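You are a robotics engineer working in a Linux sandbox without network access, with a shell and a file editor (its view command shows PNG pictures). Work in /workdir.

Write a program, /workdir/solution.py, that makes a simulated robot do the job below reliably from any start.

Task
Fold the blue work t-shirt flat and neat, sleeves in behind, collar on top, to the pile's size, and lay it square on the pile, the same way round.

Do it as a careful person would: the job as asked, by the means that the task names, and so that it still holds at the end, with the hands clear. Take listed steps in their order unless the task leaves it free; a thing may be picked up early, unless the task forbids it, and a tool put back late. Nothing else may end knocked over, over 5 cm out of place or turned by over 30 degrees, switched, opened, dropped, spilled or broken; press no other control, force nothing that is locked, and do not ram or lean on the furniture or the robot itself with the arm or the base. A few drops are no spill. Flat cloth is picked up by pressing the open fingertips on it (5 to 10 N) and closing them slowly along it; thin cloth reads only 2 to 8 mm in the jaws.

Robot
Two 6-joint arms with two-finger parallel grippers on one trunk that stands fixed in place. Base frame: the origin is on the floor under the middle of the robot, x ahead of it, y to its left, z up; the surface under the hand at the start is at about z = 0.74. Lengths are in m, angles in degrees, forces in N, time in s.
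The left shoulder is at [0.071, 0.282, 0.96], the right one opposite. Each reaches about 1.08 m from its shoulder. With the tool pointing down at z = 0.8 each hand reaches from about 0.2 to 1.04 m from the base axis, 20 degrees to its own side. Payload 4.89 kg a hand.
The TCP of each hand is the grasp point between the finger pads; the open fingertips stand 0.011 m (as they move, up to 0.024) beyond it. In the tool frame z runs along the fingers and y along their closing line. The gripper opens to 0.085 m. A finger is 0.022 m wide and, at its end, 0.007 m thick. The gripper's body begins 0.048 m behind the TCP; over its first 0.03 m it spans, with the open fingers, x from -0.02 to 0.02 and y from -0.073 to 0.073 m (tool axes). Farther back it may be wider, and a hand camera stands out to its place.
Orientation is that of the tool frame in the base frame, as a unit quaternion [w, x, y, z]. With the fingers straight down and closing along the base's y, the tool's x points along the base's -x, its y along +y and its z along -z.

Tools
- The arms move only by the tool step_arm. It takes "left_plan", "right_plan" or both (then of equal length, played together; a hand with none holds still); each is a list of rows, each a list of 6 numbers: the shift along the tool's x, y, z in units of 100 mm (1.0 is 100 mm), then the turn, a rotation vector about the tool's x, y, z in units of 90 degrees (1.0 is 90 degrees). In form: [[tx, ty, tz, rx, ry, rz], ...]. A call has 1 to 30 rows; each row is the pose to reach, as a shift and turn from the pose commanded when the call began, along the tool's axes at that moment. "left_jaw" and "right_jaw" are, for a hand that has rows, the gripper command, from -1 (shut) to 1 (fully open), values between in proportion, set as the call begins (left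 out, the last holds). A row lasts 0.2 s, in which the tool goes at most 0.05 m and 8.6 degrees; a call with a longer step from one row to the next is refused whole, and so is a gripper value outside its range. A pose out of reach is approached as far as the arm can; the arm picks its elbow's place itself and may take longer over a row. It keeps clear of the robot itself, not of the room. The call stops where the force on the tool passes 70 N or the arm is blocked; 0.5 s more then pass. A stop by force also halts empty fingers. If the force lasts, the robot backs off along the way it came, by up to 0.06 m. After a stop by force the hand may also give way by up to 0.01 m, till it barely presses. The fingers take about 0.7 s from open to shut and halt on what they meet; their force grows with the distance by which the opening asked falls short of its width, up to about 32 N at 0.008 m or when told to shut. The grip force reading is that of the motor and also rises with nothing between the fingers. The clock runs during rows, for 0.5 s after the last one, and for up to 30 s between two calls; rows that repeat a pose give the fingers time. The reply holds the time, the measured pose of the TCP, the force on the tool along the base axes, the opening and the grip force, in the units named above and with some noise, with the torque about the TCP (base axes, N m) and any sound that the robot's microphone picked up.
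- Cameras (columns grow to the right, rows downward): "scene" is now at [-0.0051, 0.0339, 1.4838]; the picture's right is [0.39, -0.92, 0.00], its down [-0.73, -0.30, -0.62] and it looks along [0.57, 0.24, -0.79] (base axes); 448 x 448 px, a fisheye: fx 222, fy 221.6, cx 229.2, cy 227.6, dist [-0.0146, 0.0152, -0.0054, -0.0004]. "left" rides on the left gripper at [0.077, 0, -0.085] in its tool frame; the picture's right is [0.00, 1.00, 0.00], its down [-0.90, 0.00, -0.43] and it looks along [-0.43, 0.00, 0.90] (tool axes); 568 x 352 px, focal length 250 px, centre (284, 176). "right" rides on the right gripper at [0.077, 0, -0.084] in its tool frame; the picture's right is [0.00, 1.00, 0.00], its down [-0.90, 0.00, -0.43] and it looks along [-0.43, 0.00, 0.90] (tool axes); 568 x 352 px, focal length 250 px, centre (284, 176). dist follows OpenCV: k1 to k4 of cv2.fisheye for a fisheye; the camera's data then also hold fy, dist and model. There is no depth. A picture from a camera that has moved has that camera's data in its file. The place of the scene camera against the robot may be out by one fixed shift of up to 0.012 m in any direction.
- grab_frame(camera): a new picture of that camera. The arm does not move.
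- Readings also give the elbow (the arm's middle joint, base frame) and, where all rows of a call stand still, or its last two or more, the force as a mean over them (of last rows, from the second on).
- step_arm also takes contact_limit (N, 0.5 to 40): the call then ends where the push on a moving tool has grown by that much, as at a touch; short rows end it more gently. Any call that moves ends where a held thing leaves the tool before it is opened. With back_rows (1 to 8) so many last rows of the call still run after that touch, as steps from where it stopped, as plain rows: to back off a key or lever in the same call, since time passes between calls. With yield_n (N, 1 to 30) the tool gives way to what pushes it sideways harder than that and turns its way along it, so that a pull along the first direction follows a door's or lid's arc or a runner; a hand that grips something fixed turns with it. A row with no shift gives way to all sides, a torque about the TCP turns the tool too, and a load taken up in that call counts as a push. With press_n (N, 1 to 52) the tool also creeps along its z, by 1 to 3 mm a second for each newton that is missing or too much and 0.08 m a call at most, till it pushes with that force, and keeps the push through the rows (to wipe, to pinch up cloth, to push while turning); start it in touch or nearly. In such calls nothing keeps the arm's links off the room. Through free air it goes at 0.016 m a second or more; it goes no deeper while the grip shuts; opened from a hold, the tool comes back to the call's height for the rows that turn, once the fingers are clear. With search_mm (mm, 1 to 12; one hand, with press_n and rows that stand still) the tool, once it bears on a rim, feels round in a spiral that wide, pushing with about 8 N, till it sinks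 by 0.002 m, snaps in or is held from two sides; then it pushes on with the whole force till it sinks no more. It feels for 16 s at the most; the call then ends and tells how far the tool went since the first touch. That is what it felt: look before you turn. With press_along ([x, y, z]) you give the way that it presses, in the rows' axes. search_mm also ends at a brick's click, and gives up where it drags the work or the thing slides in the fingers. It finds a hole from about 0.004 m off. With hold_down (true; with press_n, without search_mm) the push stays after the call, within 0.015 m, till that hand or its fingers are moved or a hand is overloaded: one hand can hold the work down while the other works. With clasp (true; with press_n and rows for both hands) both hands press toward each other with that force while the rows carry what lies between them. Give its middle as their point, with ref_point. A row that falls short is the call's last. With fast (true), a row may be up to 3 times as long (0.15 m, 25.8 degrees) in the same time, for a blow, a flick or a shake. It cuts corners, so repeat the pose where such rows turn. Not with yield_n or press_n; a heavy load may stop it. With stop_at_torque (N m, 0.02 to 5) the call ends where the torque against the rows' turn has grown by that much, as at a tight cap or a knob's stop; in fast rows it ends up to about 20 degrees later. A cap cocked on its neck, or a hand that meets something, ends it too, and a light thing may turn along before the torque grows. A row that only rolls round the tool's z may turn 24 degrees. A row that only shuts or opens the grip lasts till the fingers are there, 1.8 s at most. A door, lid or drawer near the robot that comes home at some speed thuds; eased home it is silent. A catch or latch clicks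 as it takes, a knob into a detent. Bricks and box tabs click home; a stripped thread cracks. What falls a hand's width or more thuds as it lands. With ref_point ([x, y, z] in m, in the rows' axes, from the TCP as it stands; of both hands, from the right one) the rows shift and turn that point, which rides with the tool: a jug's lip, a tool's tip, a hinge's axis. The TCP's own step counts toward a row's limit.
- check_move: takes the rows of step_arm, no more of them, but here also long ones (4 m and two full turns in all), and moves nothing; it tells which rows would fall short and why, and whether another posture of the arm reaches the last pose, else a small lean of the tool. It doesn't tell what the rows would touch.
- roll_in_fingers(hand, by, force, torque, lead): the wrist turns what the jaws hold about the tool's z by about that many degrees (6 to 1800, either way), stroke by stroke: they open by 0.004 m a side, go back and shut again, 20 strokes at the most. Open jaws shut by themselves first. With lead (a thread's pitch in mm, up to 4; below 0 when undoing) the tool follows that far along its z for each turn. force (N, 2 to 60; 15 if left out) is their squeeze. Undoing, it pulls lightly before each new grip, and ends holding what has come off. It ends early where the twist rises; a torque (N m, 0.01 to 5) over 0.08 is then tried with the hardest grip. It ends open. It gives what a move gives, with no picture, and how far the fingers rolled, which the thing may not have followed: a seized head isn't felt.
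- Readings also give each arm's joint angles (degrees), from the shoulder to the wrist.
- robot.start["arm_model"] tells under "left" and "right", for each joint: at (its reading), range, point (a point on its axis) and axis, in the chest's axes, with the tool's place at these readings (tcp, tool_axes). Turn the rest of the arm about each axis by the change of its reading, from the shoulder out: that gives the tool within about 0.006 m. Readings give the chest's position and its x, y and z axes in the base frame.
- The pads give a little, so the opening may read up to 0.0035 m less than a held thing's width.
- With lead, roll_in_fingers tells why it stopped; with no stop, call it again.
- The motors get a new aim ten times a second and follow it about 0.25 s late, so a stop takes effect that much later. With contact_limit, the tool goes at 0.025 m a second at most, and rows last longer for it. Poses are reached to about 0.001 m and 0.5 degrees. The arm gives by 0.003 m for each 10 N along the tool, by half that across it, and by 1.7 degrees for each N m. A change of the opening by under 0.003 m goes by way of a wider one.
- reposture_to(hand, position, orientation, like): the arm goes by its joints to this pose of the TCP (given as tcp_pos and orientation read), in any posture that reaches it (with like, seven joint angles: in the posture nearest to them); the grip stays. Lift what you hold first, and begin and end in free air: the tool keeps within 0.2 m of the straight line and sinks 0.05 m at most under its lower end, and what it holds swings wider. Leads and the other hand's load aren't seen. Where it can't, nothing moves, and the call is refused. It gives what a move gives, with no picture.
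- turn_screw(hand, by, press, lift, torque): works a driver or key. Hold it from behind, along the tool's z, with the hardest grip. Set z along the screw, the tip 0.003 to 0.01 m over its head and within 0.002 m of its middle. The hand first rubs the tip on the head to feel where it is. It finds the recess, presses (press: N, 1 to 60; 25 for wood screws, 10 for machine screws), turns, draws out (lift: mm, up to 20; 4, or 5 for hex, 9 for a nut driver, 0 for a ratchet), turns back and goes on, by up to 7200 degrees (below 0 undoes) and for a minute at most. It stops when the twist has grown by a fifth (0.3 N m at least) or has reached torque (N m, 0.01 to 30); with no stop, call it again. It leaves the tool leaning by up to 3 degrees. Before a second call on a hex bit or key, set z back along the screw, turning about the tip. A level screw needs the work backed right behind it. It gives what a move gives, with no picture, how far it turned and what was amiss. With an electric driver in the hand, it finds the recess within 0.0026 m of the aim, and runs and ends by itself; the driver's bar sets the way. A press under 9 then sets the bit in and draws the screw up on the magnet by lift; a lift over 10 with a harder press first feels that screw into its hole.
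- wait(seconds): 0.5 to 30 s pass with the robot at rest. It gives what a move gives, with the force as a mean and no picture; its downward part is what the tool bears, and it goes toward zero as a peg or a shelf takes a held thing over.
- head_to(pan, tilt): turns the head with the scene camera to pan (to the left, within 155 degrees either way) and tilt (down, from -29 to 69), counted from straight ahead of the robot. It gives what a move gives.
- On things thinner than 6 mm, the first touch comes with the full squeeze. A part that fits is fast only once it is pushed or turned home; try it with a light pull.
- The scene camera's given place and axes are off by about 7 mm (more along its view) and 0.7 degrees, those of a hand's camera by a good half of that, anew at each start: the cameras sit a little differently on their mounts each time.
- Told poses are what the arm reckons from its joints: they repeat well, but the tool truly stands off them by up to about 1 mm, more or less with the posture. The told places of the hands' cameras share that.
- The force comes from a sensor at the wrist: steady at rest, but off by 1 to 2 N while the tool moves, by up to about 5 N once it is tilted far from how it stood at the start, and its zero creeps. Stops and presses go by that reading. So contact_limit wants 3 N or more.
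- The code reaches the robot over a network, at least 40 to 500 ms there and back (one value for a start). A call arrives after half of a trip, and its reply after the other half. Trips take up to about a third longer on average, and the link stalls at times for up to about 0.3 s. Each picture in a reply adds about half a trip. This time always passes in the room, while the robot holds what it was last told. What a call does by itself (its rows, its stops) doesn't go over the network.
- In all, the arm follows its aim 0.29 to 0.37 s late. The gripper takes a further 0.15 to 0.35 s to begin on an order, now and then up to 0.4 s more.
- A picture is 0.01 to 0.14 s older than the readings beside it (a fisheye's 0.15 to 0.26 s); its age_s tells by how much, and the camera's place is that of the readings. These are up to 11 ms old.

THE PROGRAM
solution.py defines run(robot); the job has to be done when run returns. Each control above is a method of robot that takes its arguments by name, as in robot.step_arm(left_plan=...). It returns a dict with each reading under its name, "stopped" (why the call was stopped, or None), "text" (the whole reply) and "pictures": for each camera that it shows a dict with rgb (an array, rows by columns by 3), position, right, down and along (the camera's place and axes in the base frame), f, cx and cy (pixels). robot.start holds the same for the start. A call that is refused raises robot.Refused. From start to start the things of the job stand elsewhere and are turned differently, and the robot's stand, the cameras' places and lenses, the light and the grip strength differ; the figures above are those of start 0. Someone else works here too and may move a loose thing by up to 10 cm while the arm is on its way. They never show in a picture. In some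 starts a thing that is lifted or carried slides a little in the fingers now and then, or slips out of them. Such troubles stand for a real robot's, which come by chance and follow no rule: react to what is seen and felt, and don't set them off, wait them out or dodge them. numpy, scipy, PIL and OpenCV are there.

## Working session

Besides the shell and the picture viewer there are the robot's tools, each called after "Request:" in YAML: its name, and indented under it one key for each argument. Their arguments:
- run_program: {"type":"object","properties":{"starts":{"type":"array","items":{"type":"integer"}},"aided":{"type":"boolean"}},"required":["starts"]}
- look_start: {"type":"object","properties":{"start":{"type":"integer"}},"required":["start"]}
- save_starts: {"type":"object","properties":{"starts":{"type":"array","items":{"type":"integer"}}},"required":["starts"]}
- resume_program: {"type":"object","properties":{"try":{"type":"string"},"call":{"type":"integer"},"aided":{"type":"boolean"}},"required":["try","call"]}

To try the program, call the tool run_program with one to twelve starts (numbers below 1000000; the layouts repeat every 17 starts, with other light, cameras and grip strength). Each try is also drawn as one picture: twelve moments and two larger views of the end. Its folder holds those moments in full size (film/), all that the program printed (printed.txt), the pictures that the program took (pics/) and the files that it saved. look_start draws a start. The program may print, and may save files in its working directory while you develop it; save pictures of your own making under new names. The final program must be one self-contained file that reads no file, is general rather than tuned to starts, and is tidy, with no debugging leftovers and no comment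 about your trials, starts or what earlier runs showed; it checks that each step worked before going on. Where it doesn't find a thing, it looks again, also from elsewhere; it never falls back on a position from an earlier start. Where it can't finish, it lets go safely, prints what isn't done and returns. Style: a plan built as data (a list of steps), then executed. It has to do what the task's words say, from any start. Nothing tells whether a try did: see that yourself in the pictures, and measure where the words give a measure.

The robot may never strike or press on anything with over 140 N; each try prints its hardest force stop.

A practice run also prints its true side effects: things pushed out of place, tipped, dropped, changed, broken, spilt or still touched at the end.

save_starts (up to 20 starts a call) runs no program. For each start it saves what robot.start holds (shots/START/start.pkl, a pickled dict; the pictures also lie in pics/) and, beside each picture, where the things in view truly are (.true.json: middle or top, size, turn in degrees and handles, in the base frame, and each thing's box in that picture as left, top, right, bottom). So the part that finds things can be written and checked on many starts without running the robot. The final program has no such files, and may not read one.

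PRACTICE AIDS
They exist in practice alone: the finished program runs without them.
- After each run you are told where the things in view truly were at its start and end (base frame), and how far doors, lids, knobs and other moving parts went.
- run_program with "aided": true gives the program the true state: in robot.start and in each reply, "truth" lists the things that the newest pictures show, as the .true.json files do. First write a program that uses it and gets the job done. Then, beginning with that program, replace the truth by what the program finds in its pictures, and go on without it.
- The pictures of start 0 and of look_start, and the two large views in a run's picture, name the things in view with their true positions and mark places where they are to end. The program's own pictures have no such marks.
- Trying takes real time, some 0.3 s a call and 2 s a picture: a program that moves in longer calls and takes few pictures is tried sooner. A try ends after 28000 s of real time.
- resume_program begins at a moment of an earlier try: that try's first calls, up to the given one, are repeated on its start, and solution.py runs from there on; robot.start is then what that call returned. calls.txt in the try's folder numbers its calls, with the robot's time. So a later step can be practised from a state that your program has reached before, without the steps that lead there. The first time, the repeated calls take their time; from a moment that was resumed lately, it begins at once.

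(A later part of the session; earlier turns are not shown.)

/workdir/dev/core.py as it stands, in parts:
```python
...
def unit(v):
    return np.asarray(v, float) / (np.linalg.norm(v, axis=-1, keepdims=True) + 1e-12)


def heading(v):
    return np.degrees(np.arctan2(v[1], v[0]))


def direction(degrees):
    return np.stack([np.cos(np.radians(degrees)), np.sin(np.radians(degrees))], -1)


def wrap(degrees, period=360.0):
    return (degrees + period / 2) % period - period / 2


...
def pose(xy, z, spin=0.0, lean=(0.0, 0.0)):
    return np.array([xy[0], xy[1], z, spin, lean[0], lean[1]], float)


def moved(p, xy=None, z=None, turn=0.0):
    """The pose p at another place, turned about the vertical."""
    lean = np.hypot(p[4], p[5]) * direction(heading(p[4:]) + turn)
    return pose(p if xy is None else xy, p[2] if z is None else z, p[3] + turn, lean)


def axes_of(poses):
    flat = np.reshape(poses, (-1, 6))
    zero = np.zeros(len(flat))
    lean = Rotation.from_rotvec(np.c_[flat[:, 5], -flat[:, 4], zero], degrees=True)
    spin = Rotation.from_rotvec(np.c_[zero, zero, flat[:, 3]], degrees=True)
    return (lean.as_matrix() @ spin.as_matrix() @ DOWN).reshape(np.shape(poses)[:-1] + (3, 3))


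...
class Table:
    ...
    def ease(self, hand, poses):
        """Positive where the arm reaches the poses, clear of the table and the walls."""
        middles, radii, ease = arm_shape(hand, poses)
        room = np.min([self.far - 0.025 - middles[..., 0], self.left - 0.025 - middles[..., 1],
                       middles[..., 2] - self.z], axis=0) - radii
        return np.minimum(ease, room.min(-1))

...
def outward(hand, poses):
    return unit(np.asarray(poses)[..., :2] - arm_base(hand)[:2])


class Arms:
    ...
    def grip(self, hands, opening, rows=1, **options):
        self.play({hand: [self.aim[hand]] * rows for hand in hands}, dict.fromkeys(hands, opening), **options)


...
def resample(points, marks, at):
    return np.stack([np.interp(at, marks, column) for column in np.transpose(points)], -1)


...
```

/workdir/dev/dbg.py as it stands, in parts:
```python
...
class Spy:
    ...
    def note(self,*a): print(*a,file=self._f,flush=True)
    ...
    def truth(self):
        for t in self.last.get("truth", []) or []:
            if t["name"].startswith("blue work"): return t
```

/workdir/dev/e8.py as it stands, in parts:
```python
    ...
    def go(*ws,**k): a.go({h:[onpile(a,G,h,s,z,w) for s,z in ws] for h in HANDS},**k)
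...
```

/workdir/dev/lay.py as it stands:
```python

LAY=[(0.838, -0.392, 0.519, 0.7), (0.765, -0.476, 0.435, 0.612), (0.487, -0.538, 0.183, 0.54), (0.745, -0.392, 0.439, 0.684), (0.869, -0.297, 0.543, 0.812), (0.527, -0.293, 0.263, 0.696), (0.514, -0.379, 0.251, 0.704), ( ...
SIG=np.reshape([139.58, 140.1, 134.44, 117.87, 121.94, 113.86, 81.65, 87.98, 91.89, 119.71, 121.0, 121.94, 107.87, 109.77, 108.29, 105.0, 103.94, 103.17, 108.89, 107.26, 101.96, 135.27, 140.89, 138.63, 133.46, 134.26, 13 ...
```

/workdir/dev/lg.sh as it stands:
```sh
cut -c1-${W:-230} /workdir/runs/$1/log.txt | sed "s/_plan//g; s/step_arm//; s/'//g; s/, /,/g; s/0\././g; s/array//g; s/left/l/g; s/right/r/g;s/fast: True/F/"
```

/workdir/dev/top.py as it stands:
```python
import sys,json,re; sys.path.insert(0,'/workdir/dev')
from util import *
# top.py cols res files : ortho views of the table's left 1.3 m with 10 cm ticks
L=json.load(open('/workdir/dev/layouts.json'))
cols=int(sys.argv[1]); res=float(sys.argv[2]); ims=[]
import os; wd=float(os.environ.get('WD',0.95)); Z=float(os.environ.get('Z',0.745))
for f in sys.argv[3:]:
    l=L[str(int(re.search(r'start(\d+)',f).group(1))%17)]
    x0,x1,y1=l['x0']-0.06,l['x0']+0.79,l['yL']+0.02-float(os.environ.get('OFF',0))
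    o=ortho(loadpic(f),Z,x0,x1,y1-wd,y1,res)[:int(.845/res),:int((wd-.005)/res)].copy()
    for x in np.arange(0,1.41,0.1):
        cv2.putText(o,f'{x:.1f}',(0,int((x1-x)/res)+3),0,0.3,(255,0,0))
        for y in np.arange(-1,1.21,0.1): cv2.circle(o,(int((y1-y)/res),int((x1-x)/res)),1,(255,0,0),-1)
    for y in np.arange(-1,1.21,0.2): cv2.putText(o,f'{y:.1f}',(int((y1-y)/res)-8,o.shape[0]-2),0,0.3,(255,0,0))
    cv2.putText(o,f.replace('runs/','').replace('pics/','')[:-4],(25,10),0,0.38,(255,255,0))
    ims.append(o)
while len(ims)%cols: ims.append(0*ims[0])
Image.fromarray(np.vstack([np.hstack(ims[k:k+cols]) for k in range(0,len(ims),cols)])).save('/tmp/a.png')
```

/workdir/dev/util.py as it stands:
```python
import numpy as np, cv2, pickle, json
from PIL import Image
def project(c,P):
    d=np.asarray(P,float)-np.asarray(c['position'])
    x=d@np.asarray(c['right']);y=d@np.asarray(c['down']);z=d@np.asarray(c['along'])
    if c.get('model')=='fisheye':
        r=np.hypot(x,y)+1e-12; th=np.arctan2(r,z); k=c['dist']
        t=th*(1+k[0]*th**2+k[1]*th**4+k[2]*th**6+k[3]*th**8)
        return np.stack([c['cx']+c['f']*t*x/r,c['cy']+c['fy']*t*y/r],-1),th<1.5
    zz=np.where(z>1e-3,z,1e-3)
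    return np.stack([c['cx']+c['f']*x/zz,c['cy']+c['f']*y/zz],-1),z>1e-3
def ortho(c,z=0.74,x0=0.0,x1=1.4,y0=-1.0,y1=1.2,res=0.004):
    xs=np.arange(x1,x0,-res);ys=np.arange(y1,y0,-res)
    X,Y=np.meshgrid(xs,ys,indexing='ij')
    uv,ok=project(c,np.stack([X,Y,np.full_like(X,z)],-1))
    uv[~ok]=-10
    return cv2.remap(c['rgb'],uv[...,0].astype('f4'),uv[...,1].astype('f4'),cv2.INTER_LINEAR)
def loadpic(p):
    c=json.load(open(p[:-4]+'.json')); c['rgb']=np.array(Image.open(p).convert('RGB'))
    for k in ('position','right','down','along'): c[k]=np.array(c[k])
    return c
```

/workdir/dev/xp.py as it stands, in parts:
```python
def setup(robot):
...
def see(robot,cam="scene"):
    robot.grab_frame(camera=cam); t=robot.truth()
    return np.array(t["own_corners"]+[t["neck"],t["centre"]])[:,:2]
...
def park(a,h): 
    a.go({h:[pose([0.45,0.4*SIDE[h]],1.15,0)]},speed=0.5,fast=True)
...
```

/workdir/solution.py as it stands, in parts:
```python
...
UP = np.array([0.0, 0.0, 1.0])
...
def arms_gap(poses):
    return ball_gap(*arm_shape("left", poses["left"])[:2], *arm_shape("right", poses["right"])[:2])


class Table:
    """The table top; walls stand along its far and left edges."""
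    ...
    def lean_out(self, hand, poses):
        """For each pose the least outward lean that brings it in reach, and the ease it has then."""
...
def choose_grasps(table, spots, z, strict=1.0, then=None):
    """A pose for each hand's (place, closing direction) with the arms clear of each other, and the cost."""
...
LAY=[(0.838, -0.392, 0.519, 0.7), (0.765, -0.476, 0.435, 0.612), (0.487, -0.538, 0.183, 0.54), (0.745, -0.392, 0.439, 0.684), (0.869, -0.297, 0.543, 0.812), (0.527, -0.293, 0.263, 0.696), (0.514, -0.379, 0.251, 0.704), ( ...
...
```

View /tmp/a.png

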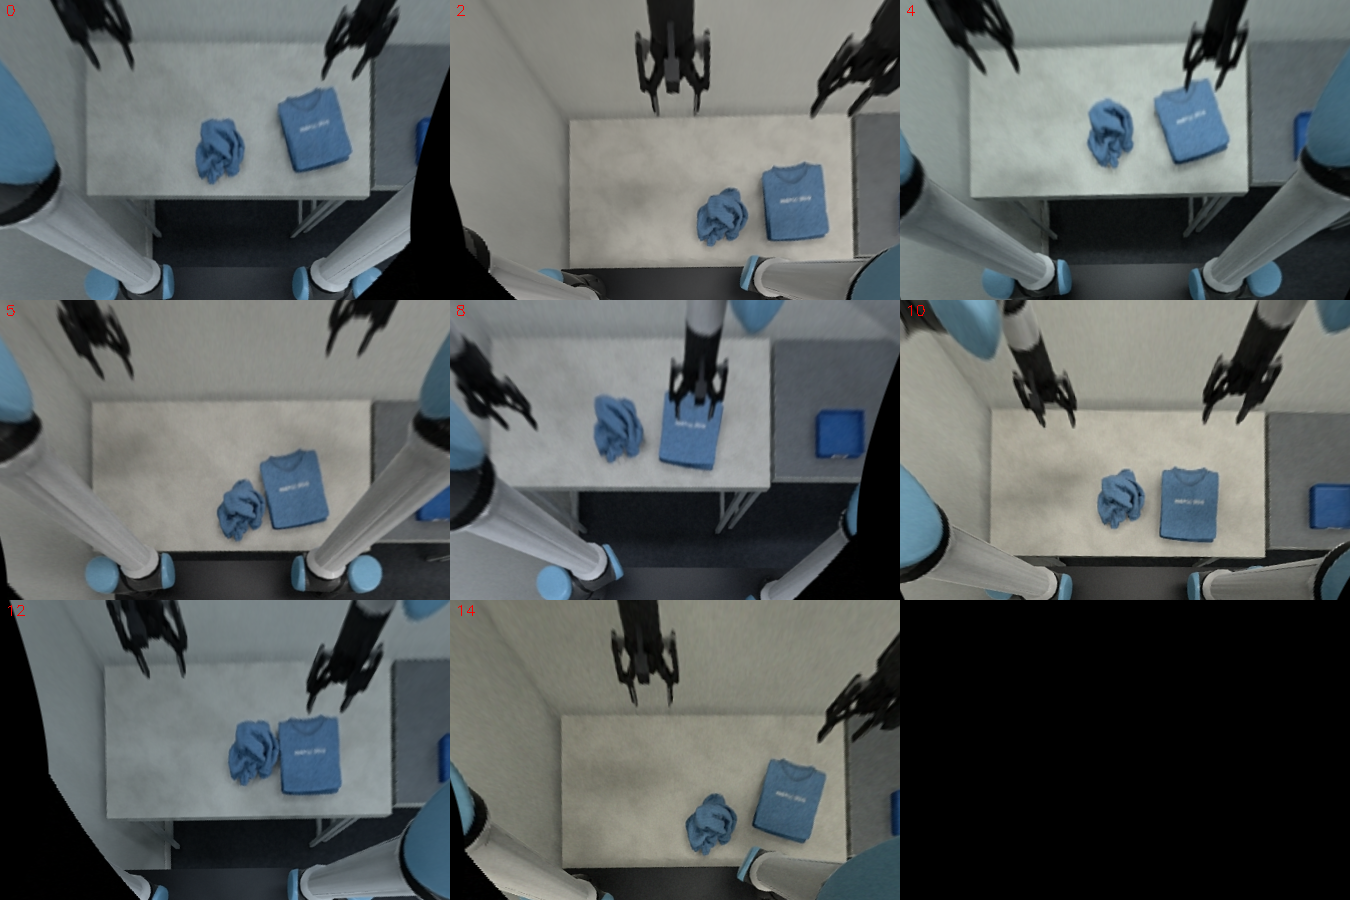

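```bash
cd /workdir; cat > dev/vis.py <<'E'


# ---------------------------------------------------------------- seeing
CELL = 0.0025


def project(camera, points):
    """Pixels of points in the base frame; those behind the camera fall outside the picture."""
    offset = np.asarray(points, float) - camera["position"]
    x, y, z = (offset @ np.asarray(camera[axis]) for axis in ("right", "down", "along"))
    scale = 1 / np.maximum(z, 1e-6)
    if camera.get("model") == "fisheye":
        angle = np.arctan2(np.hypot(x, y), z)
        scale = angle * np.polyval([*camera["dist"][::-1], 1], angle ** 2) / (np.hypot(x, y) + 1e-12)
        scale = np.where(angle < 1.1, scale, 1e6)
    return np.stack([camera["cx"] + camera["f"] * scale * x,
                     camera["cy"] + camera.get("fy", camera["f"]) * scale * y], -1)


class View:
    """Pictures laid out as a map of a level plane; the first picture that shows a cell gives its colour."""

    def __init__(self, cameras, low, high, z):
        self.low, self.z = np.array(low, float), z
        self.xy = np.stack(np.meshgrid(*(np.arange(a, b, CELL) for a, b in zip(low, high)), indexing="ij"), -1)
        self.seen = np.zeros(self.xy.shape[:2], bool)
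        self.rgb = np.ones(self.seen.shape + (3,), np.float32)
        for camera in cameras:
            pixels = project(camera, np.dstack([self.xy, np.full(self.seen.shape, z)]))
            pixels = np.clip(pixels, -9, 9999).astype(np.float32)
            rgb, free = balanced(camera)
            new = (cv2.remap(free, pixels, None, cv2.INTER_LINEAR) > 0.99) & ~self.seen
            self.rgb[new] = cv2.remap(rgb, pixels, None, cv2.INTER_LINEAR)[new]
            self.seen |= new
        self.cloth = ndimage.binary_opening(blueness(cv2.GaussianBlur(self.rgb, (0, 0), 0.7)) > 0.16)

    def cells(self, xy):
        return (np.asarray(xy) - self.low) / CELL

    def sample(self, field, xy):
        return ndimage.map_coordinates(field.astype(np.float32), np.moveaxis(self.cells(xy), -1, 0),
                                       order=1, mode="nearest")

    def area(self, polygon):
        corners = np.round(self.cells(polygon)[:, ::-1]).astype(np.int32)
        return cv2.fillPoly(np.zeros(self.seen.shape, np.uint8), [corners], 1) > 0

    def blobs(self, mask, least=0.004):
        """The connected parts of the mask, holes filled, the largest first."""
        labels = ndimage.label(mask)[0]
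        sizes = np.bincount(labels.ravel()) * CELL ** 2
        return [ndimage.binary_fill_holes(labels == k) for k in np.argsort(-sizes) if k and sizes[k] > least]

    def outline(self, blob):
        """Evenly spaced points anticlockwise round the blob."""
        contour = max(cv2.findContours(blob.astype(np.uint8), cv2.RETR_EXTERNAL, cv2.CHAIN_APPROX_NONE)[0], key=len)
        ring = ndimage.gaussian_filter1d(self.low + CELL * contour[:, 0, ::-1], 1.0, axis=0, mode="wrap")
        return spaced(ring, CELL)


def spaced(ring, step):
    closed = np.vstack([ring, ring[:1]])
    marks = np.r_[0, np.cumsum(np.linalg.norm(np.diff(closed, axis=0), axis=1))]
    return resample(closed, marks, np.arange(0, marks[-1], step))


def blueness(rgb):
    return (rgb[..., 2] - rgb[..., 0]) / (rgb[..., 2] + rgb[..., 0] + 0.05)


def balanced(camera):
    """The picture scaled so that its light grey is white, and where the fingers leave it free."""
    rgb = camera["rgb"].astype(np.float32)
    red = rgb[..., 0]
    rgb /= np.median(rgb[red >= np.percentile(red, 80)], axis=0)
    free = np.ones(red.shape, np.float32)
    if camera.get("model") != "fisheye":
        smooth = cv2.GaussianBlur(rgb, (0, 0), 1.5)
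        labels = ndimage.label((smooth[..., 2] < 0.3) & (blueness(smooth) < 0.15))[0]
        fingers = np.isin(labels, labels[-1][labels[-1] > 0])
        fingers[:int(camera["cy"] + 0.12 * camera["f"])] = False
        free[ndimage.binary_dilation(fingers, iterations=12)] = 0
    return rgb, free
E
cat > dev/mk.sh <<'E'
cd /workdir; cat dev/core.py dev/vis.py dev/dbg.py dev/lay.py dev/xp.py dev/pre.py dev/$1.py > solution.py; python3 -c "import solution"; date
E
sh dev/mk.sh e8
cat > /tmp/v.py <<'E'
import sys,time; sys.path.insert(0,'/workdir/dev'); sys.path.insert(0,'/workdir')
from util import loadpic,Image
from solution import *
ims=[]
for f in ['runs/009_start28/pics/059_left.png','runs/009_start45/pics/038_left.png','runs/010_start28/pics/100_left.png','runs/009_start28/pics/020_scene.png']:
    c=loadpic(f); t=time.time()
    v=View([c],(0.25,-0.6),(1.12,0.75),0.745); b=v.blobs(v.cloth); o=v.outline(b[0]); print(time.time()-t,len(b),cv2.contourArea(o.astype('f4'),True), np.median(blueness(v.rgb)[b[0]]),np.median(v.rgb[b[0]],0))
    im=np.clip(v.rgb*200,0,255).astype('u1'); im[~v.seen]=0
    for k in b: im[k&~ndimage.binary_erosion(k)]=(255,0,0)
    ims.append(im[::-1,::-1])
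Image.fromarray(np.vstack([np.hstack(ims[k:k+2]) for k in range(0,4,2)])).save('/tmp/a.png')
E
python3 /tmp/v.py
```

```text
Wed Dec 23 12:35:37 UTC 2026
0.05588054656982422 2 0.3060857648151042 0.28898054 [0.439 0.614 0.815]Traceback (most recent call last):
  File "/tmp/v.py", line 6, in <module>
    c=loadpic(f); t=time.time()
  File "/workdir/dev/util.py", line 19, in loadpic
    c=json.load(open(p[:-4]+'.json')); c['rgb']=np.array(Image.open(p).convert('RGB'))
                ~~~~^^^^^^^^^^^^^^^^
FileNotFoundError: [Errno 2] No such file or directory: 'runs/009_start45/pics/038_left.json'
```

View /tmp/a.png

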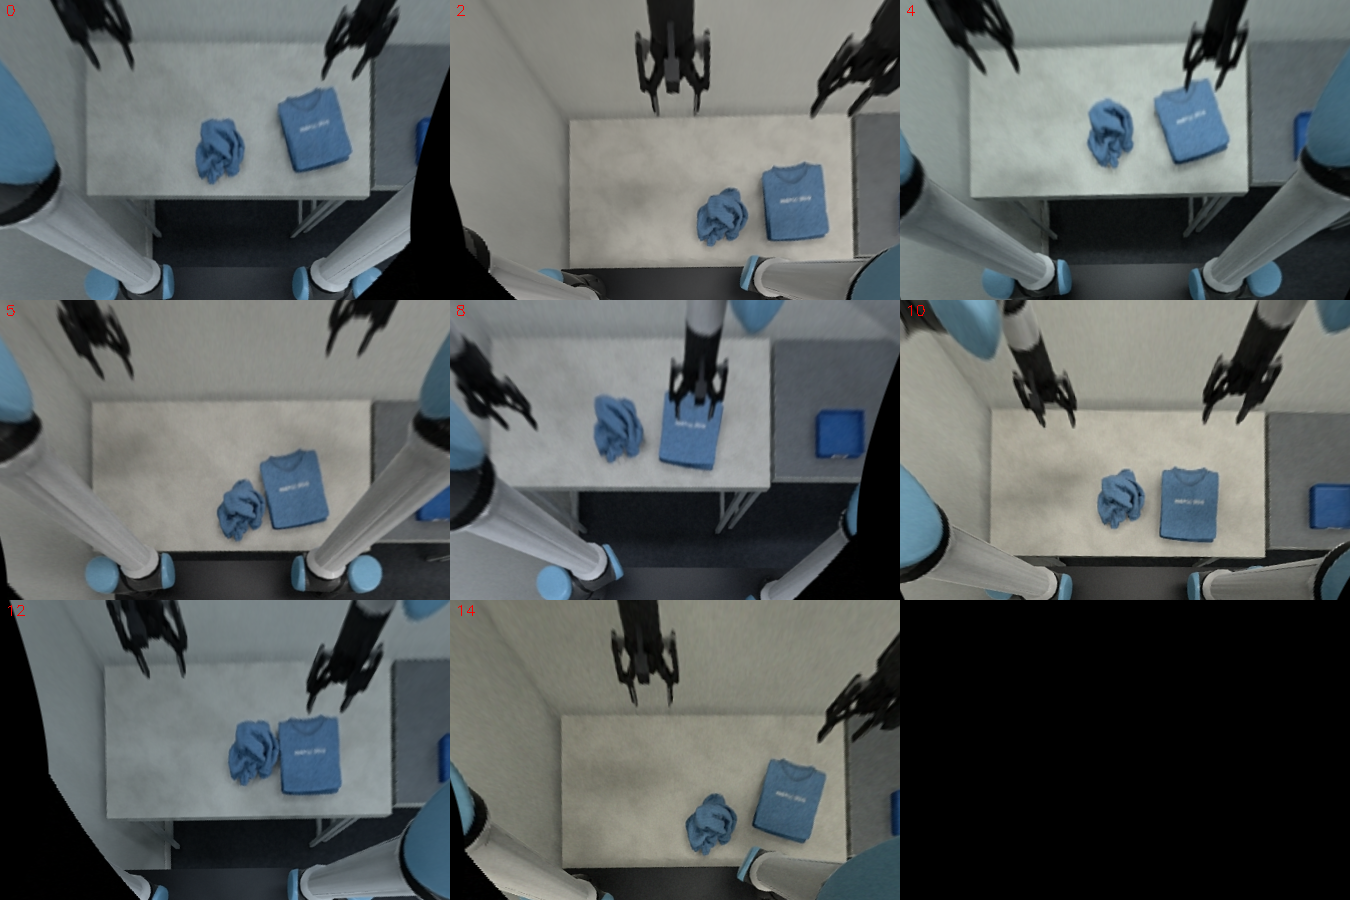

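```bash
cd /workdir; cat > /tmp/v.py <<'E'
import sys,time,glob; sys.path.insert(0,'/workdir/dev'); sys.path.insert(0,'/workdir')
from util import loadpic,Image
from solution import *
ims=[]
for f in ['runs/009_start28/pics/059_left.png',sorted(glob.glob('runs/009_start45/pics/*_left.png'))[1],'runs/010_start28/pics/100_left.png','runs/009_start28/pics/020_scene.png']:
    c=loadpic(f); t=time.time()
    v=View([c],(0.25,-0.6),(1.12,0.75),0.745); b=v.blobs(v.cloth); o=v.outline(b[0]); print(time.time()-t,len(b),cv2.contourArea(o.astype('f4'),True), np.median(blueness(v.rgb)[b[0]]),np.median(v.rgb[b[0]],0))
    im=np.clip(v.rgb*200,0,255).astype('u1'); im[~v.seen]=0
    for k in b: im[k&~ndimage.binary_erosion(k)]=(255,0,0)
    ims.append(im[::-1,::-1])
Image.fromarray(np.vstack([np.hstack(ims[k:k+2]) for k in range(0,4,2)])).save('/tmp/a.png')
E
python3 /tmp/v.py
```

```text
Traceback (most recent call last):
  File "/tmp/v.py", line 5, in <module>
    for f in ['runs/009_start28/pics/059_left.png',sorted(glob.glob('runs/009_start45/pics/*_left.png'))[1],'runs/010_start28/pics/100_left.png','runs/009_start28/pics/020_scene.png']:
                                                   ~~~~~~~~~~~~~~~~~~~~~~~~~~~~~~~~~~~~~~~~~~~~~~~~~~~~~^^^
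IndexError: list index out of range
```

View /tmp/a.png

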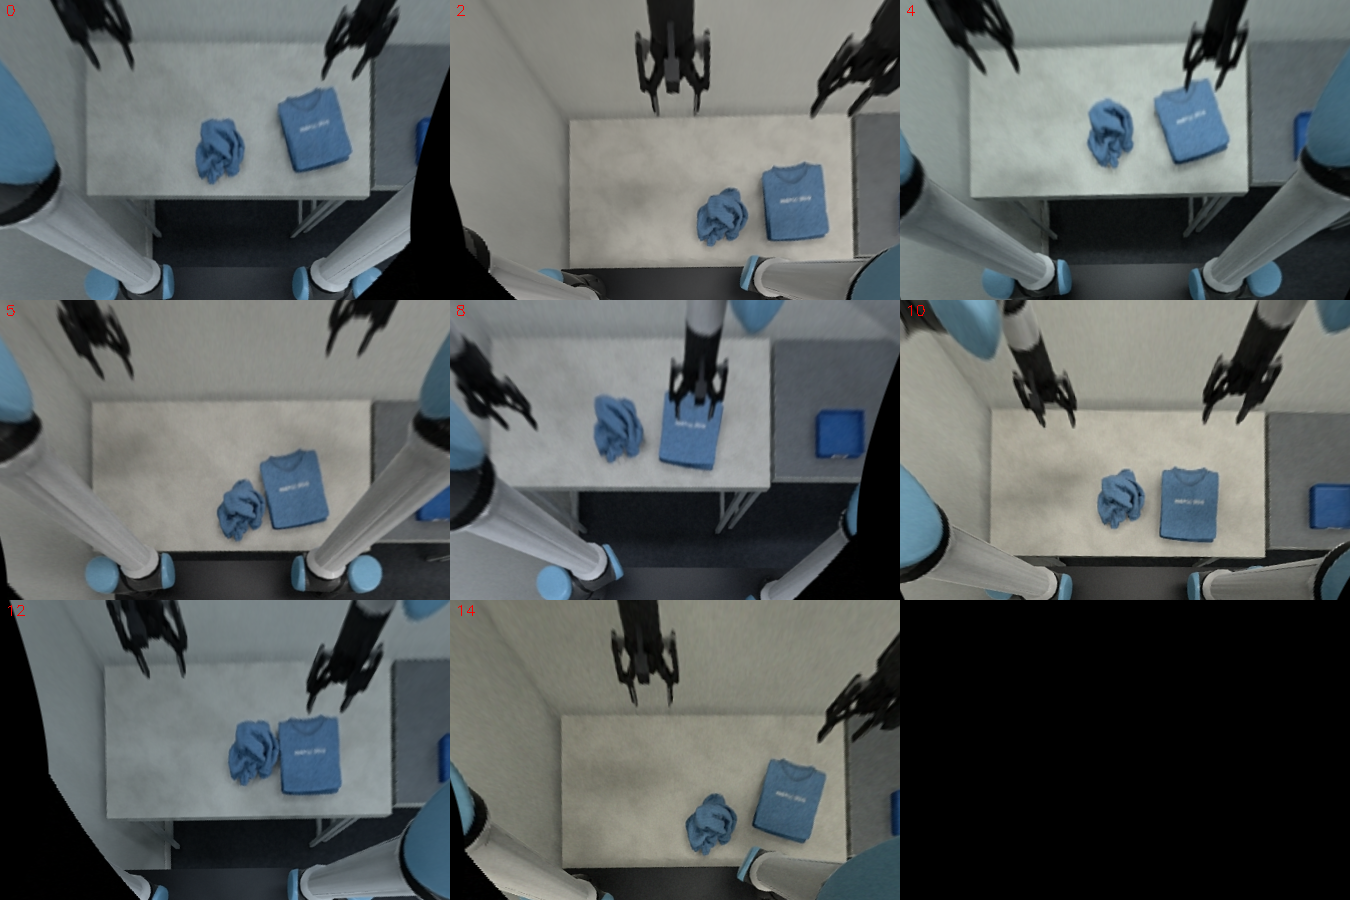

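```bash
cd /workdir; rm -f /tmp/a.png; sed -i 's/009_start45/009_start62/' /tmp/v.py; python3 /tmp/v.py
```

```text
0.03473353385925293 2 0.3060857648151042 0.28898054 [0.439 0.614 0.815]
0.036988019943237305 2 0.2525829799559924 0.2994117 [0.427 0.604 0.81 ]
0.03037714958190918 2 0.19376785721938888 0.29597265 [0.421 0.593 0.793]
0.03856039047241211 3 0.20892425072350765 0.26408017 [0.453 0.609 0.789]
```

View /tmp/a.png

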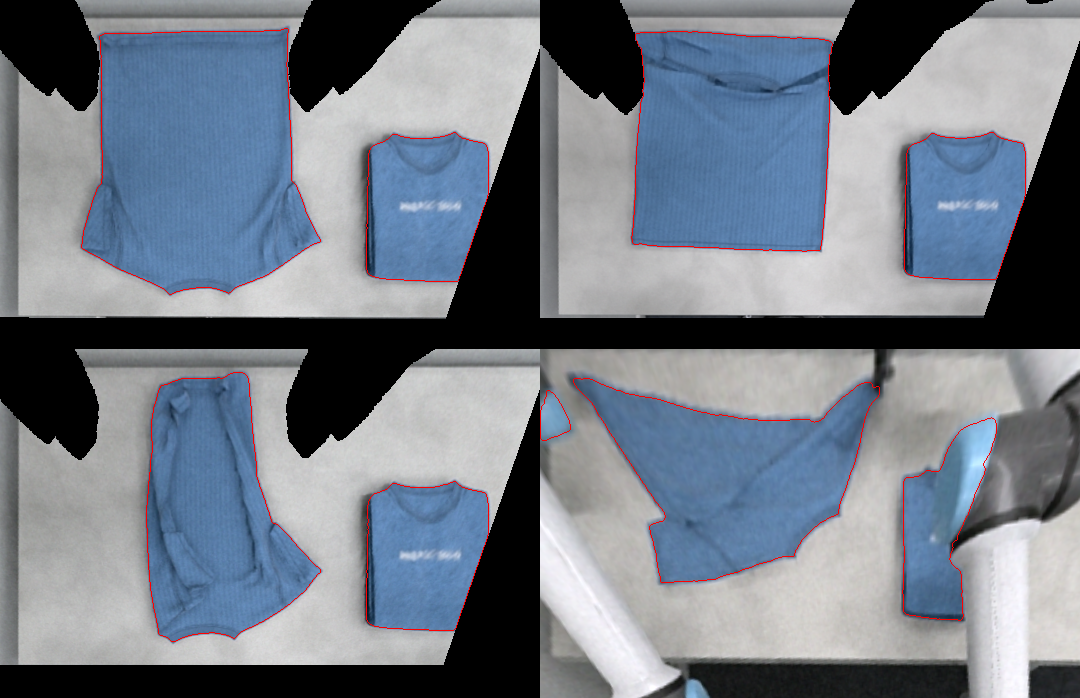

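```bash
cd /workdir; sed -i 's/0.7)) > 0.16/0.7)) > 0.14/' dev/vis.py; cat >> dev/xp.py <<'E'

def survey(a):
    T=a.table; yc=T.left-0.43
    a.go({"left":[pose([min(T.near+0.27,0.62),yc],1.3,0,[-8,0])],"right":[pose([0.45,-0.3],1.15,0)]},speed=0.6,fast=True,jaws={"left":0.085})
    c=a.robot.grab_frame(camera="left")["pictures"]["left"]
    v=View([c],(T.near-0.02,a.pile["centre"][1]+0.17),(T.far,T.left),0.748)
    return v.outline(v.blobs(v.cloth)[0])
def extreme(o,d,inset=0.0):
    d=unit(d); return o[np.argmax(o@d)]-inset*d
def arc(p,q,spin,t0,t1,end=0.012,high=0.95):
    r=np.linalg.norm(q-p)/2+0.008; d=unit(q-p); e=direction(spin)*np.sign(direction(spin)@d)
    return np.array([pose(p+(q-p)*(1-np.cos(t))/2,0.7645+r*np.sin(t)*high+end*t/np.pi,spin,e*(t0-(t0+t1)*t/np.pi)) for t in np.radians(np.arange(0,181,22.5))])
def plan_flip(a,h,p,q,m0=35,m1=60,**k):
    ahead=heading(outward(h,p)); best=None
    for dev in (0,15,-15,30,-30):
      for s in (0,180):
        spin=ahead+wrap(heading(q-p)+s+dev-ahead)
        P=np.array([arc(p,q,spin,t0,t1,**k) for t0 in range(m0,-41,-10) for t1 in range(m1,-41,-10)])
        sc=np.array([0.5*t0+t1-abs(dev)-0.1*abs(spin-ahead) for t0 in range(m0,-41,-10) for t1 in range(m1,-41,-10)])
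        sc[a.table.ease(h,P).min(1)<0]=-1e9
        if best is None or sc.max()>best[0]: best=sc.max(),P[sc.argmax()]
    a.robot.note("flip",h,best[0],best[1][0],best[1][-1])
    return best[1]
def down(a,g,opening=0.04,over=0.86):
    a.go({h:[moved(a.aim[h],z=max(over,a.aim[h][2])),moved(p,z=over),moved(p,z=p[2]+0.03)] for h,p in g.items()},speed=0.5,fast=True,jaws=dict.fromkeys(g,opening))
    a.go({h:[p] for h,p in g.items()},speed=0.06)
def flip1(a,jobs,opening=0.035,**k):
    P={h:plan_flip(a,h,np.array(p),np.array(q),**k) for h,(p,q) in jobs.items()}
    down(a,{h:P[h][0] for h in P},opening); a.grip(list(P),0)
    a.go({h:P[h][1:] for h in P},speed=0.2,fast=True)
    a.robot.grab_frame(camera="scene")
    a.grip(list(P),0.045)
    a.go({h:[a.aim[h]+np.r_[-0.04*axes_of(a.aim[h])[:,2]+[0,0,0.02],0,0,0],a.aim[h]+np.r_[-0.05*axes_of(a.aim[h])[:,2]+[0,0,0.08],0,0,0]] for h in P})
E
cat > dev/e9.py <<'E'

def main(robot):
    robot,a=setup(robot); T=a.table
    def to(p,yc,s): return [p[0],yc+s*(0.138-(abs(p[1]-yc)-0.138-0.02))]
    p=[0.53,-0.032]; flip1(a,{"right":(p,to(p,0.245,-1))}); park(a,"right")
    o=survey(a); yn=robot.truth()["neck"][1]
    p=extreme(o,[1,-1])+[-0.02,0.012]; yh=(extreme(o,[1,-1])[1]+extreme(o,[1,1])[1])/2
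    flip1(a,{"left":(p,to(p,yh,-1))})
    o=survey(a); yn=robot.truth()["neck"][1]
    p=extreme(o,[-0.3,1])+[0.008,-0.018]; flip1(a,{"left":(p,to(p,yn,1))})
    o=survey(a)
    p=extreme(o,[1,1])+[-0.02,-0.012]; flip1(a,{"left":(p,to(p,p[1]-0.222,1))})
    o=survey(a); see(robot)
E
sh dev/mk.sh e9
```

```text
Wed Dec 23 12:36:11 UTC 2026
```

Request:
resume_program:
  try: "009_start28"
  call: 48
  aided: true

```text
start 28: the program ran to its end; ended at 177 s after 38 calls; force stops 0; side effects: none; picture: runs/012_start28/film.png
truly, at the start (base frame, m): blue work t-shirt middle [0.564, 0.065, 0.781], its own corners (two of the hem, then the upper outer ends) [[0.436, 0.127, 0.742], [0.567, 0.083, 0.741], [0.469, 0.001, 0.743], [0.506, 0.153, 0.741]], the middle of its top edge [0.701, 0.038, 0.749], 13% lying open; folded work t-shirt middle [0.608, -0.291, 0.769], turned -89.0 degrees; folded work t-shirt middle [0.614, -0.299, 0.749], turned -92.0 degrees
truly, at the end (base frame, m): blue work t-shirt middle [0.701, 0.262, 0.751], its own corners (two of the hem, then the upper outer ends) [[0.95, 0.332, 0.751], [0.964, 0.239, 0.768], [0.531, 0.231, 0.759], [0.518, 0.27, 0.759]], the middle of its top edge [0.4, 0.254, 0.742], 53% lying open; folded work t-shirt middle [0.608, -0.291, 0.769], turned -89.0 degrees; folded work t-shirt middle [0.614, -0.299, 0.749], turned -92.0 degrees
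```

```bash
cd /workdir; R=$(ls runs | tail -1); W=200 sh dev/lg.sh $R | grep -v grab_frame | tail -40; rm -f /tmp/a.png; python3 dev/top.py 3 0.0022 runs/$R/pics/*.png
```

```text
flip r 42.45407605515157 [ .53  -.032  .764 9.     .    35.   ] [  .53    .226   .776  9.     -.    -3.   ]
1 [2r 108.8s]  {F,r: 6,r_jaw: -.18} r:[.53,-.033,.794] F[1.4,.5,-1.0] w.0348 
2 [7r 11.3s]  {r: 3} r:[.53,-.034,.766] F[.7,.1,7.2] w.0352 
3 [17r 112.1s]  {r: 1,r_jaw: -1.0} r:[.529,-.034,.768] F[-2.1,-.8,11.7] w.0044 
4 [38r 115.2s]  {F,r: 11} r:[.53,.225,.776] F[.0,-.6,5.8] w.0044 
6 [59r 118.2s]  {r: 1,r_jaw: .06} r:[.529,.225,.777] F[-.6,.1,.8] w.0444 
7 [69r 12.2s]  {r: 4} r:[.529,.25,.898] F[-.5,.0,.5] w.0444 
8 [72r 122.8s]  {F,r: 8} r:[.45,-.4,1.15] F[.5,-.5,-.1] w.0444 
9 [73r 123.9s]  {F,l: 1,l_jaw: 1.0,r: 1} l:[.597,.27,1.3] F[-.5,.0,.1] w.0851 r:[.45,-.3,1.15] F[.2,.1,.0] w.0444 
flip l -1.2969668302392563 [  .996   .041   .764 -6.     17.5   -3.311] [  .996   .191   .776 -6.     25.    -43.301]
11 [75r 127.1s]  {F,l: 8,l_jaw: -.18} l:[.997,.044,.794] F[-.1,.1,-.6] w.0352 
12 [80r 128.7s]  {l: 3} l:[.997,.044,.766] F[-.5,.3,2.2] w.0352 
13 [94r 131.2s]  {l: 1,l_jaw: -1.0} l:[.997,.044,.767] F[-1.0,.6,4.6] w.0033 
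14 [114r 134.5s]  {F,l: 7} l:[.997,.194,.776] F[.1,-.1,.2] w.0033 
16 [132r 137.5s]  {l: 1,l_jaw: .06} l:[.997,.194,.777] F[.3,.3,-1.3] w.0451 
17 [140r 139.1s]  {l: 3} l:[.977,.227,.888] F[-.2,.6,-1.2] w.0451 
18 [144r 141.0s]  {F,l: 5,l_jaw: 1.0,r: 5} l:[.597,.271,1.3] F[-.7,-.3,.0] w.0851 r:[.45,-.3,1.15] F[-.3,-.1,.0] w.0444 
flip l 52.18431353442 [  .512   .526   .764 -9.      .     -5.   ] [  .512   .276   .776 -9.     -.     6.   ]
20 [147r 143.6s]  {F,l: 6,l_jaw: -.18} l:[.511,.527,.797] F[.1,.2,.3] w.0352 
21 [152r 145.2s]  {l: 3} l:[.512,.526,.767] F[-.5,-.1,7.0] w.0356 
22 [176r 148.3s]  {l: 1,l_jaw: -1.0} l:[.512,.528,.768] F[3.3,-.4,7.3] w.004 
23 [200r 151.2s]  {F,l: 10} l:[.513,.278,.776] F[1.1,.6,-.3] w.004 
25 [216r 153.3s]  {l: 1,l_jaw: .06} l:[.512,.278,.776] F[.4,.6,-1.0] w.0455 
26 [227r 155.0s]  {l: 3} l:[.512,.234,.881] F[.1,.9,-1.1] w.0455 
27 [230r 157.3s]  {F,l: 6,l_jaw: 1.0,r: 6} l:[.597,.27,1.3] F[-.1,-.3,-.1] w.0851 r:[.45,-.3,1.15] F[.1,-.1,.0] w.0444 
flip l 36.57389631965408 [   .964    .487    .764 -105.      -1.294   -4.83 ] [   .964    .339    .776 -105.      15.529   57.956]
29 [234r 16.3s]  {F,l: 7,l_jaw: -.18} l:[.963,.49,.795] F[-.1,-.1,.2] w.0352 
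30 [241r 161.9s]  {l: 3} l:[.963,.49,.767] F[-.6,-.5,3.5] w.0352 
31 [292r 167.8s]  {l: 1,l_jaw: -1.0} l:[.964,.49,.769] F[1.7,-1.4,5.4] w.0068 
32 [310r 17.1s]  {F,l: 6} l:[.964,.342,.778] F[.4,1.3,-.9] w.004 
34 [328r 172.2s]  {l: 1,l_jaw: .06} l:[.964,.342,.778] F[.4,1.1,-1.4] w.0449 
35 [336r 173.7s]  {l: 3} l:[.953,.3,.882] F[.3,.9,-1.3] w.0449 
36 [338r 176.1s]  {F,l: 7,l_jaw: 1.0,r: 7} l:[.597,.27,1.299] F[-.3,.0,-.3] w.0847 r:[.45,-.3,1.15] F[-.1,-.1,.4] w.0444 
```

View /tmp/a.png

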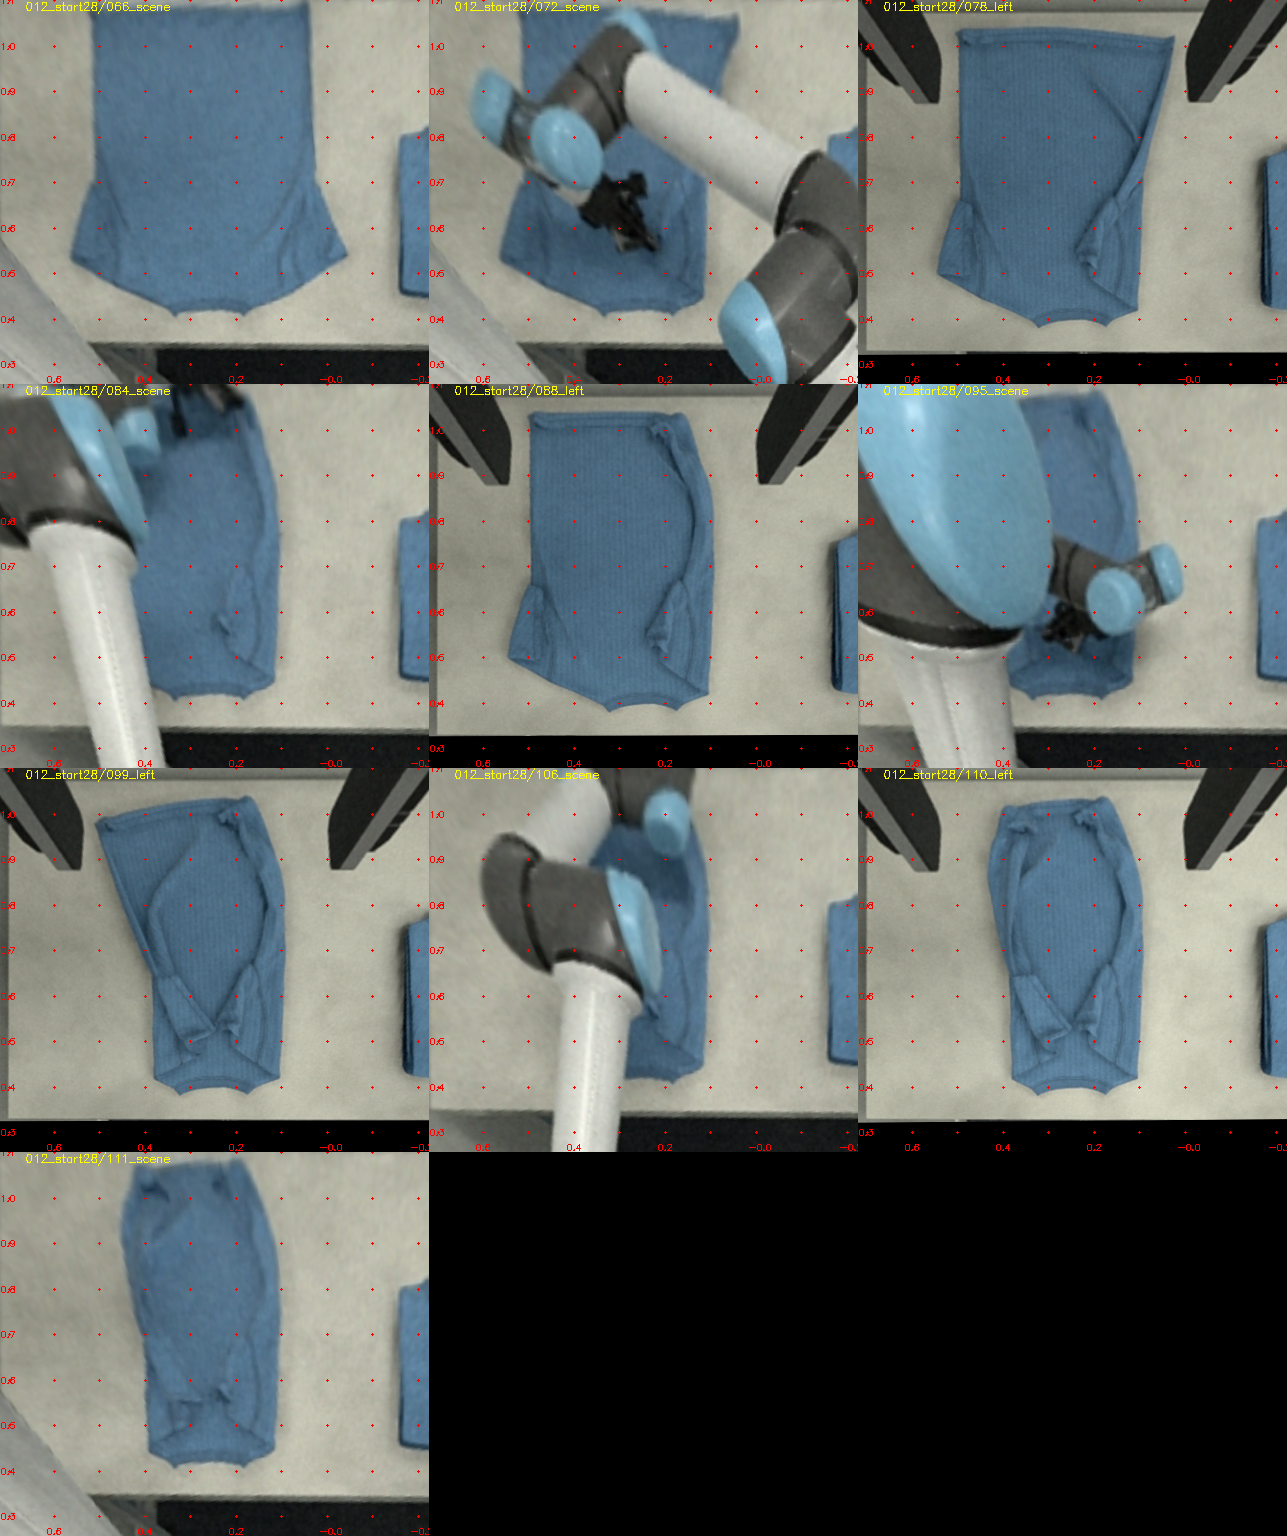

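```bash
cd /workdir
cat > /tmp/f.py <<'E'
import sys; sys.path.insert(0,'/workdir')
from solution import *
DIR=[17,-1,6,-10,19,13,-14,9,-7,16,-2,1,3,10,-16,20,5]
def sh(g,c): 
    if g is None: return "NONE".ljust(34)
    return (f"c{c:4.0f} L{g['left'][3]:4.0f}/{np.hypot(*g['left'][4:]):2.0f} R{g['right'][3]:4.0f}/{np.hypot(*g['right'][4:]):2.0f} g{arms_gap(g):.2f}").ljust(34)
for n,(px,py,x0,yl) in enumerate(LAY):
    T=Table(x0,x0+.75,yl-1.4,yl); u=direction(DIR[n]); v=direction(DIR[n]+90); c=np.array([px,py])
    pl=max((c+s*.186*u+.143*v)[1] for s in(1,-1))
    xn=max(x0+0.04,0.45); yh=pl+0.04
    out=[]
    out.append(sh(*choose_grasps(T,{"left":([xn+.3,yh+.6],0),"right":([xn+.3,yh+.015],0)},.7645,3)))
    out.append(sh(*choose_grasps(T,{"left":([xn,yh+.6],0),"right":([xn,yh+.015],0)},.7645,3)))
    out.append(sh(*choose_grasps(T,{"left":([xn+.02,yh+.28],90),"right":([xn+.266,yh+.28],90)},.7645,3)))
    best=[]
    for z,lat in ((1.16,.123),(0.82,.123)):
        S=np.arange(-.2,.3,.01); P=np.array([pose(c+s*u+lat*v,z,-40) for s in S]); l,e=T.lean_out("left",P); best.append(S[e>=0].max())
    print(f"{n:2d}",*out,np.round(best,2))
E
python3 /tmp/f.py
```

```text
 0 c  16 L  90/ 0 R  90/ 0 g0.43      c  15 L  90/ 0 R  90/ 0 g0.43      c  37 L  -0/20 R  -0/10 g0.09      [0.08 0.1 ]
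 1 c  16 L -90/ 0 R  90/ 0 g0.44      c  15 L -90/ 0 R  90/ 0 g0.44      c  18 L  -0/ 0 R  -0/10 g0.09      [0.02 0.03]
 2 c  16 L -90/ 0 R  90/ 0 g0.44      c  14 L -90/ 0 R  90/ 0 g0.45      c  18 L  -0/ 0 R  -0/10 g0.09      [0.27 0.29]
 3 c  16 L  90/ 0 R  90/ 0 g0.43      c  15 L  90/ 0 R  90/ 0 g0.43      c  17 L   0/ 0 R   0/10 g0.10      [0.08 0.09]
 4 c  15 L  90/ 0 R  90/ 0 g0.42      c  13 L  90/ 0 R  90/ 0 g0.41      c 127 L   0/35 R  10/35 g0.04      [0.14 0.16]
 5 c  14 L  90/ 0 R  90/ 0 g0.42      c  12 L  90/ 0 R  90/ 0 g0.36      c  15 L   0/ 0 R   0/ 0 g0.06      [0.29 0.29]
 6 c  16 L  90/ 0 R  90/ 0 g0.43      c  14 L  90/ 0 R  90/ 0 g0.41      c  18 L   0/ 0 R   0/10 g0.10      [0.27 0.29]
 7 c  16 L -90/ 0 R  90/ 0 g0.44      c  15 L -90/ 0 R  90/ 0 g0.45      c  17 L  -0/10 R  -0/ 0 g0.09      [0.01 0.02]
 8 c 139 L  90/ 0 R  60/40 g0.38      c  10 L  90/ 0 R  90/ 0 g0.29      NONE                               [0.18 0.19]
 9 c  14 L  90/ 0 R  90/ 0 g0.42      c  12 L  90/ 0 R  90/ 0 g0.37      c  54 L   0/28 R  -0/20 g0.08      [0.18 0.2 ]
10 c  15 L  90/ 0 R  90/ 0 g0.43      c  13 L  90/ 0 R  90/ 0 g0.37      c  16 L   0/ 0 R  -0/ 0 g0.06      [0.29 0.29]
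11 c  15 L  90/ 0 R  90/ 0 g0.43      c  13 L  90/ 0 R  90/ 0 g0.38      c  16 L  -0/ 0 R   0/ 0 g0.06      [0.29 0.29]
12 c  26 L -90/10 R  90/ 0 g0.43      c  15 L -90/ 0 R  90/ 0 g0.43      c  18 L   0/ 0 R   0/10 g0.10      [0.18 0.19]
13 c  15 L  90/ 0 R  90/ 0 g0.43      c  13 L  90/ 0 R  90/ 0 g0.40      c  17 L  -0/10 R   0/ 0 g0.10      [0.18 0.19]
14 c  16 L -90/ 0 R  90/ 0 g0.44      c  14 L -90/ 0 R  90/ 0 g0.44      c  18 L  -0/10 R  -0/ 0 g0.09      [0.12 0.14]
15 c  15 L  90/ 0 R  90/ 0 g0.43      c  13 L  90/ 0 R  90/ 0 g0.38      c  17 L  -0/ 0 R  -0/ 0 g0.06      [0.29 0.29]
16 c  23 L  90/ 0 R  90/10 g0.39      c  11 L  90/ 0 R  90/ 0 g0.31      NONE                               [0.2  0.21]
```

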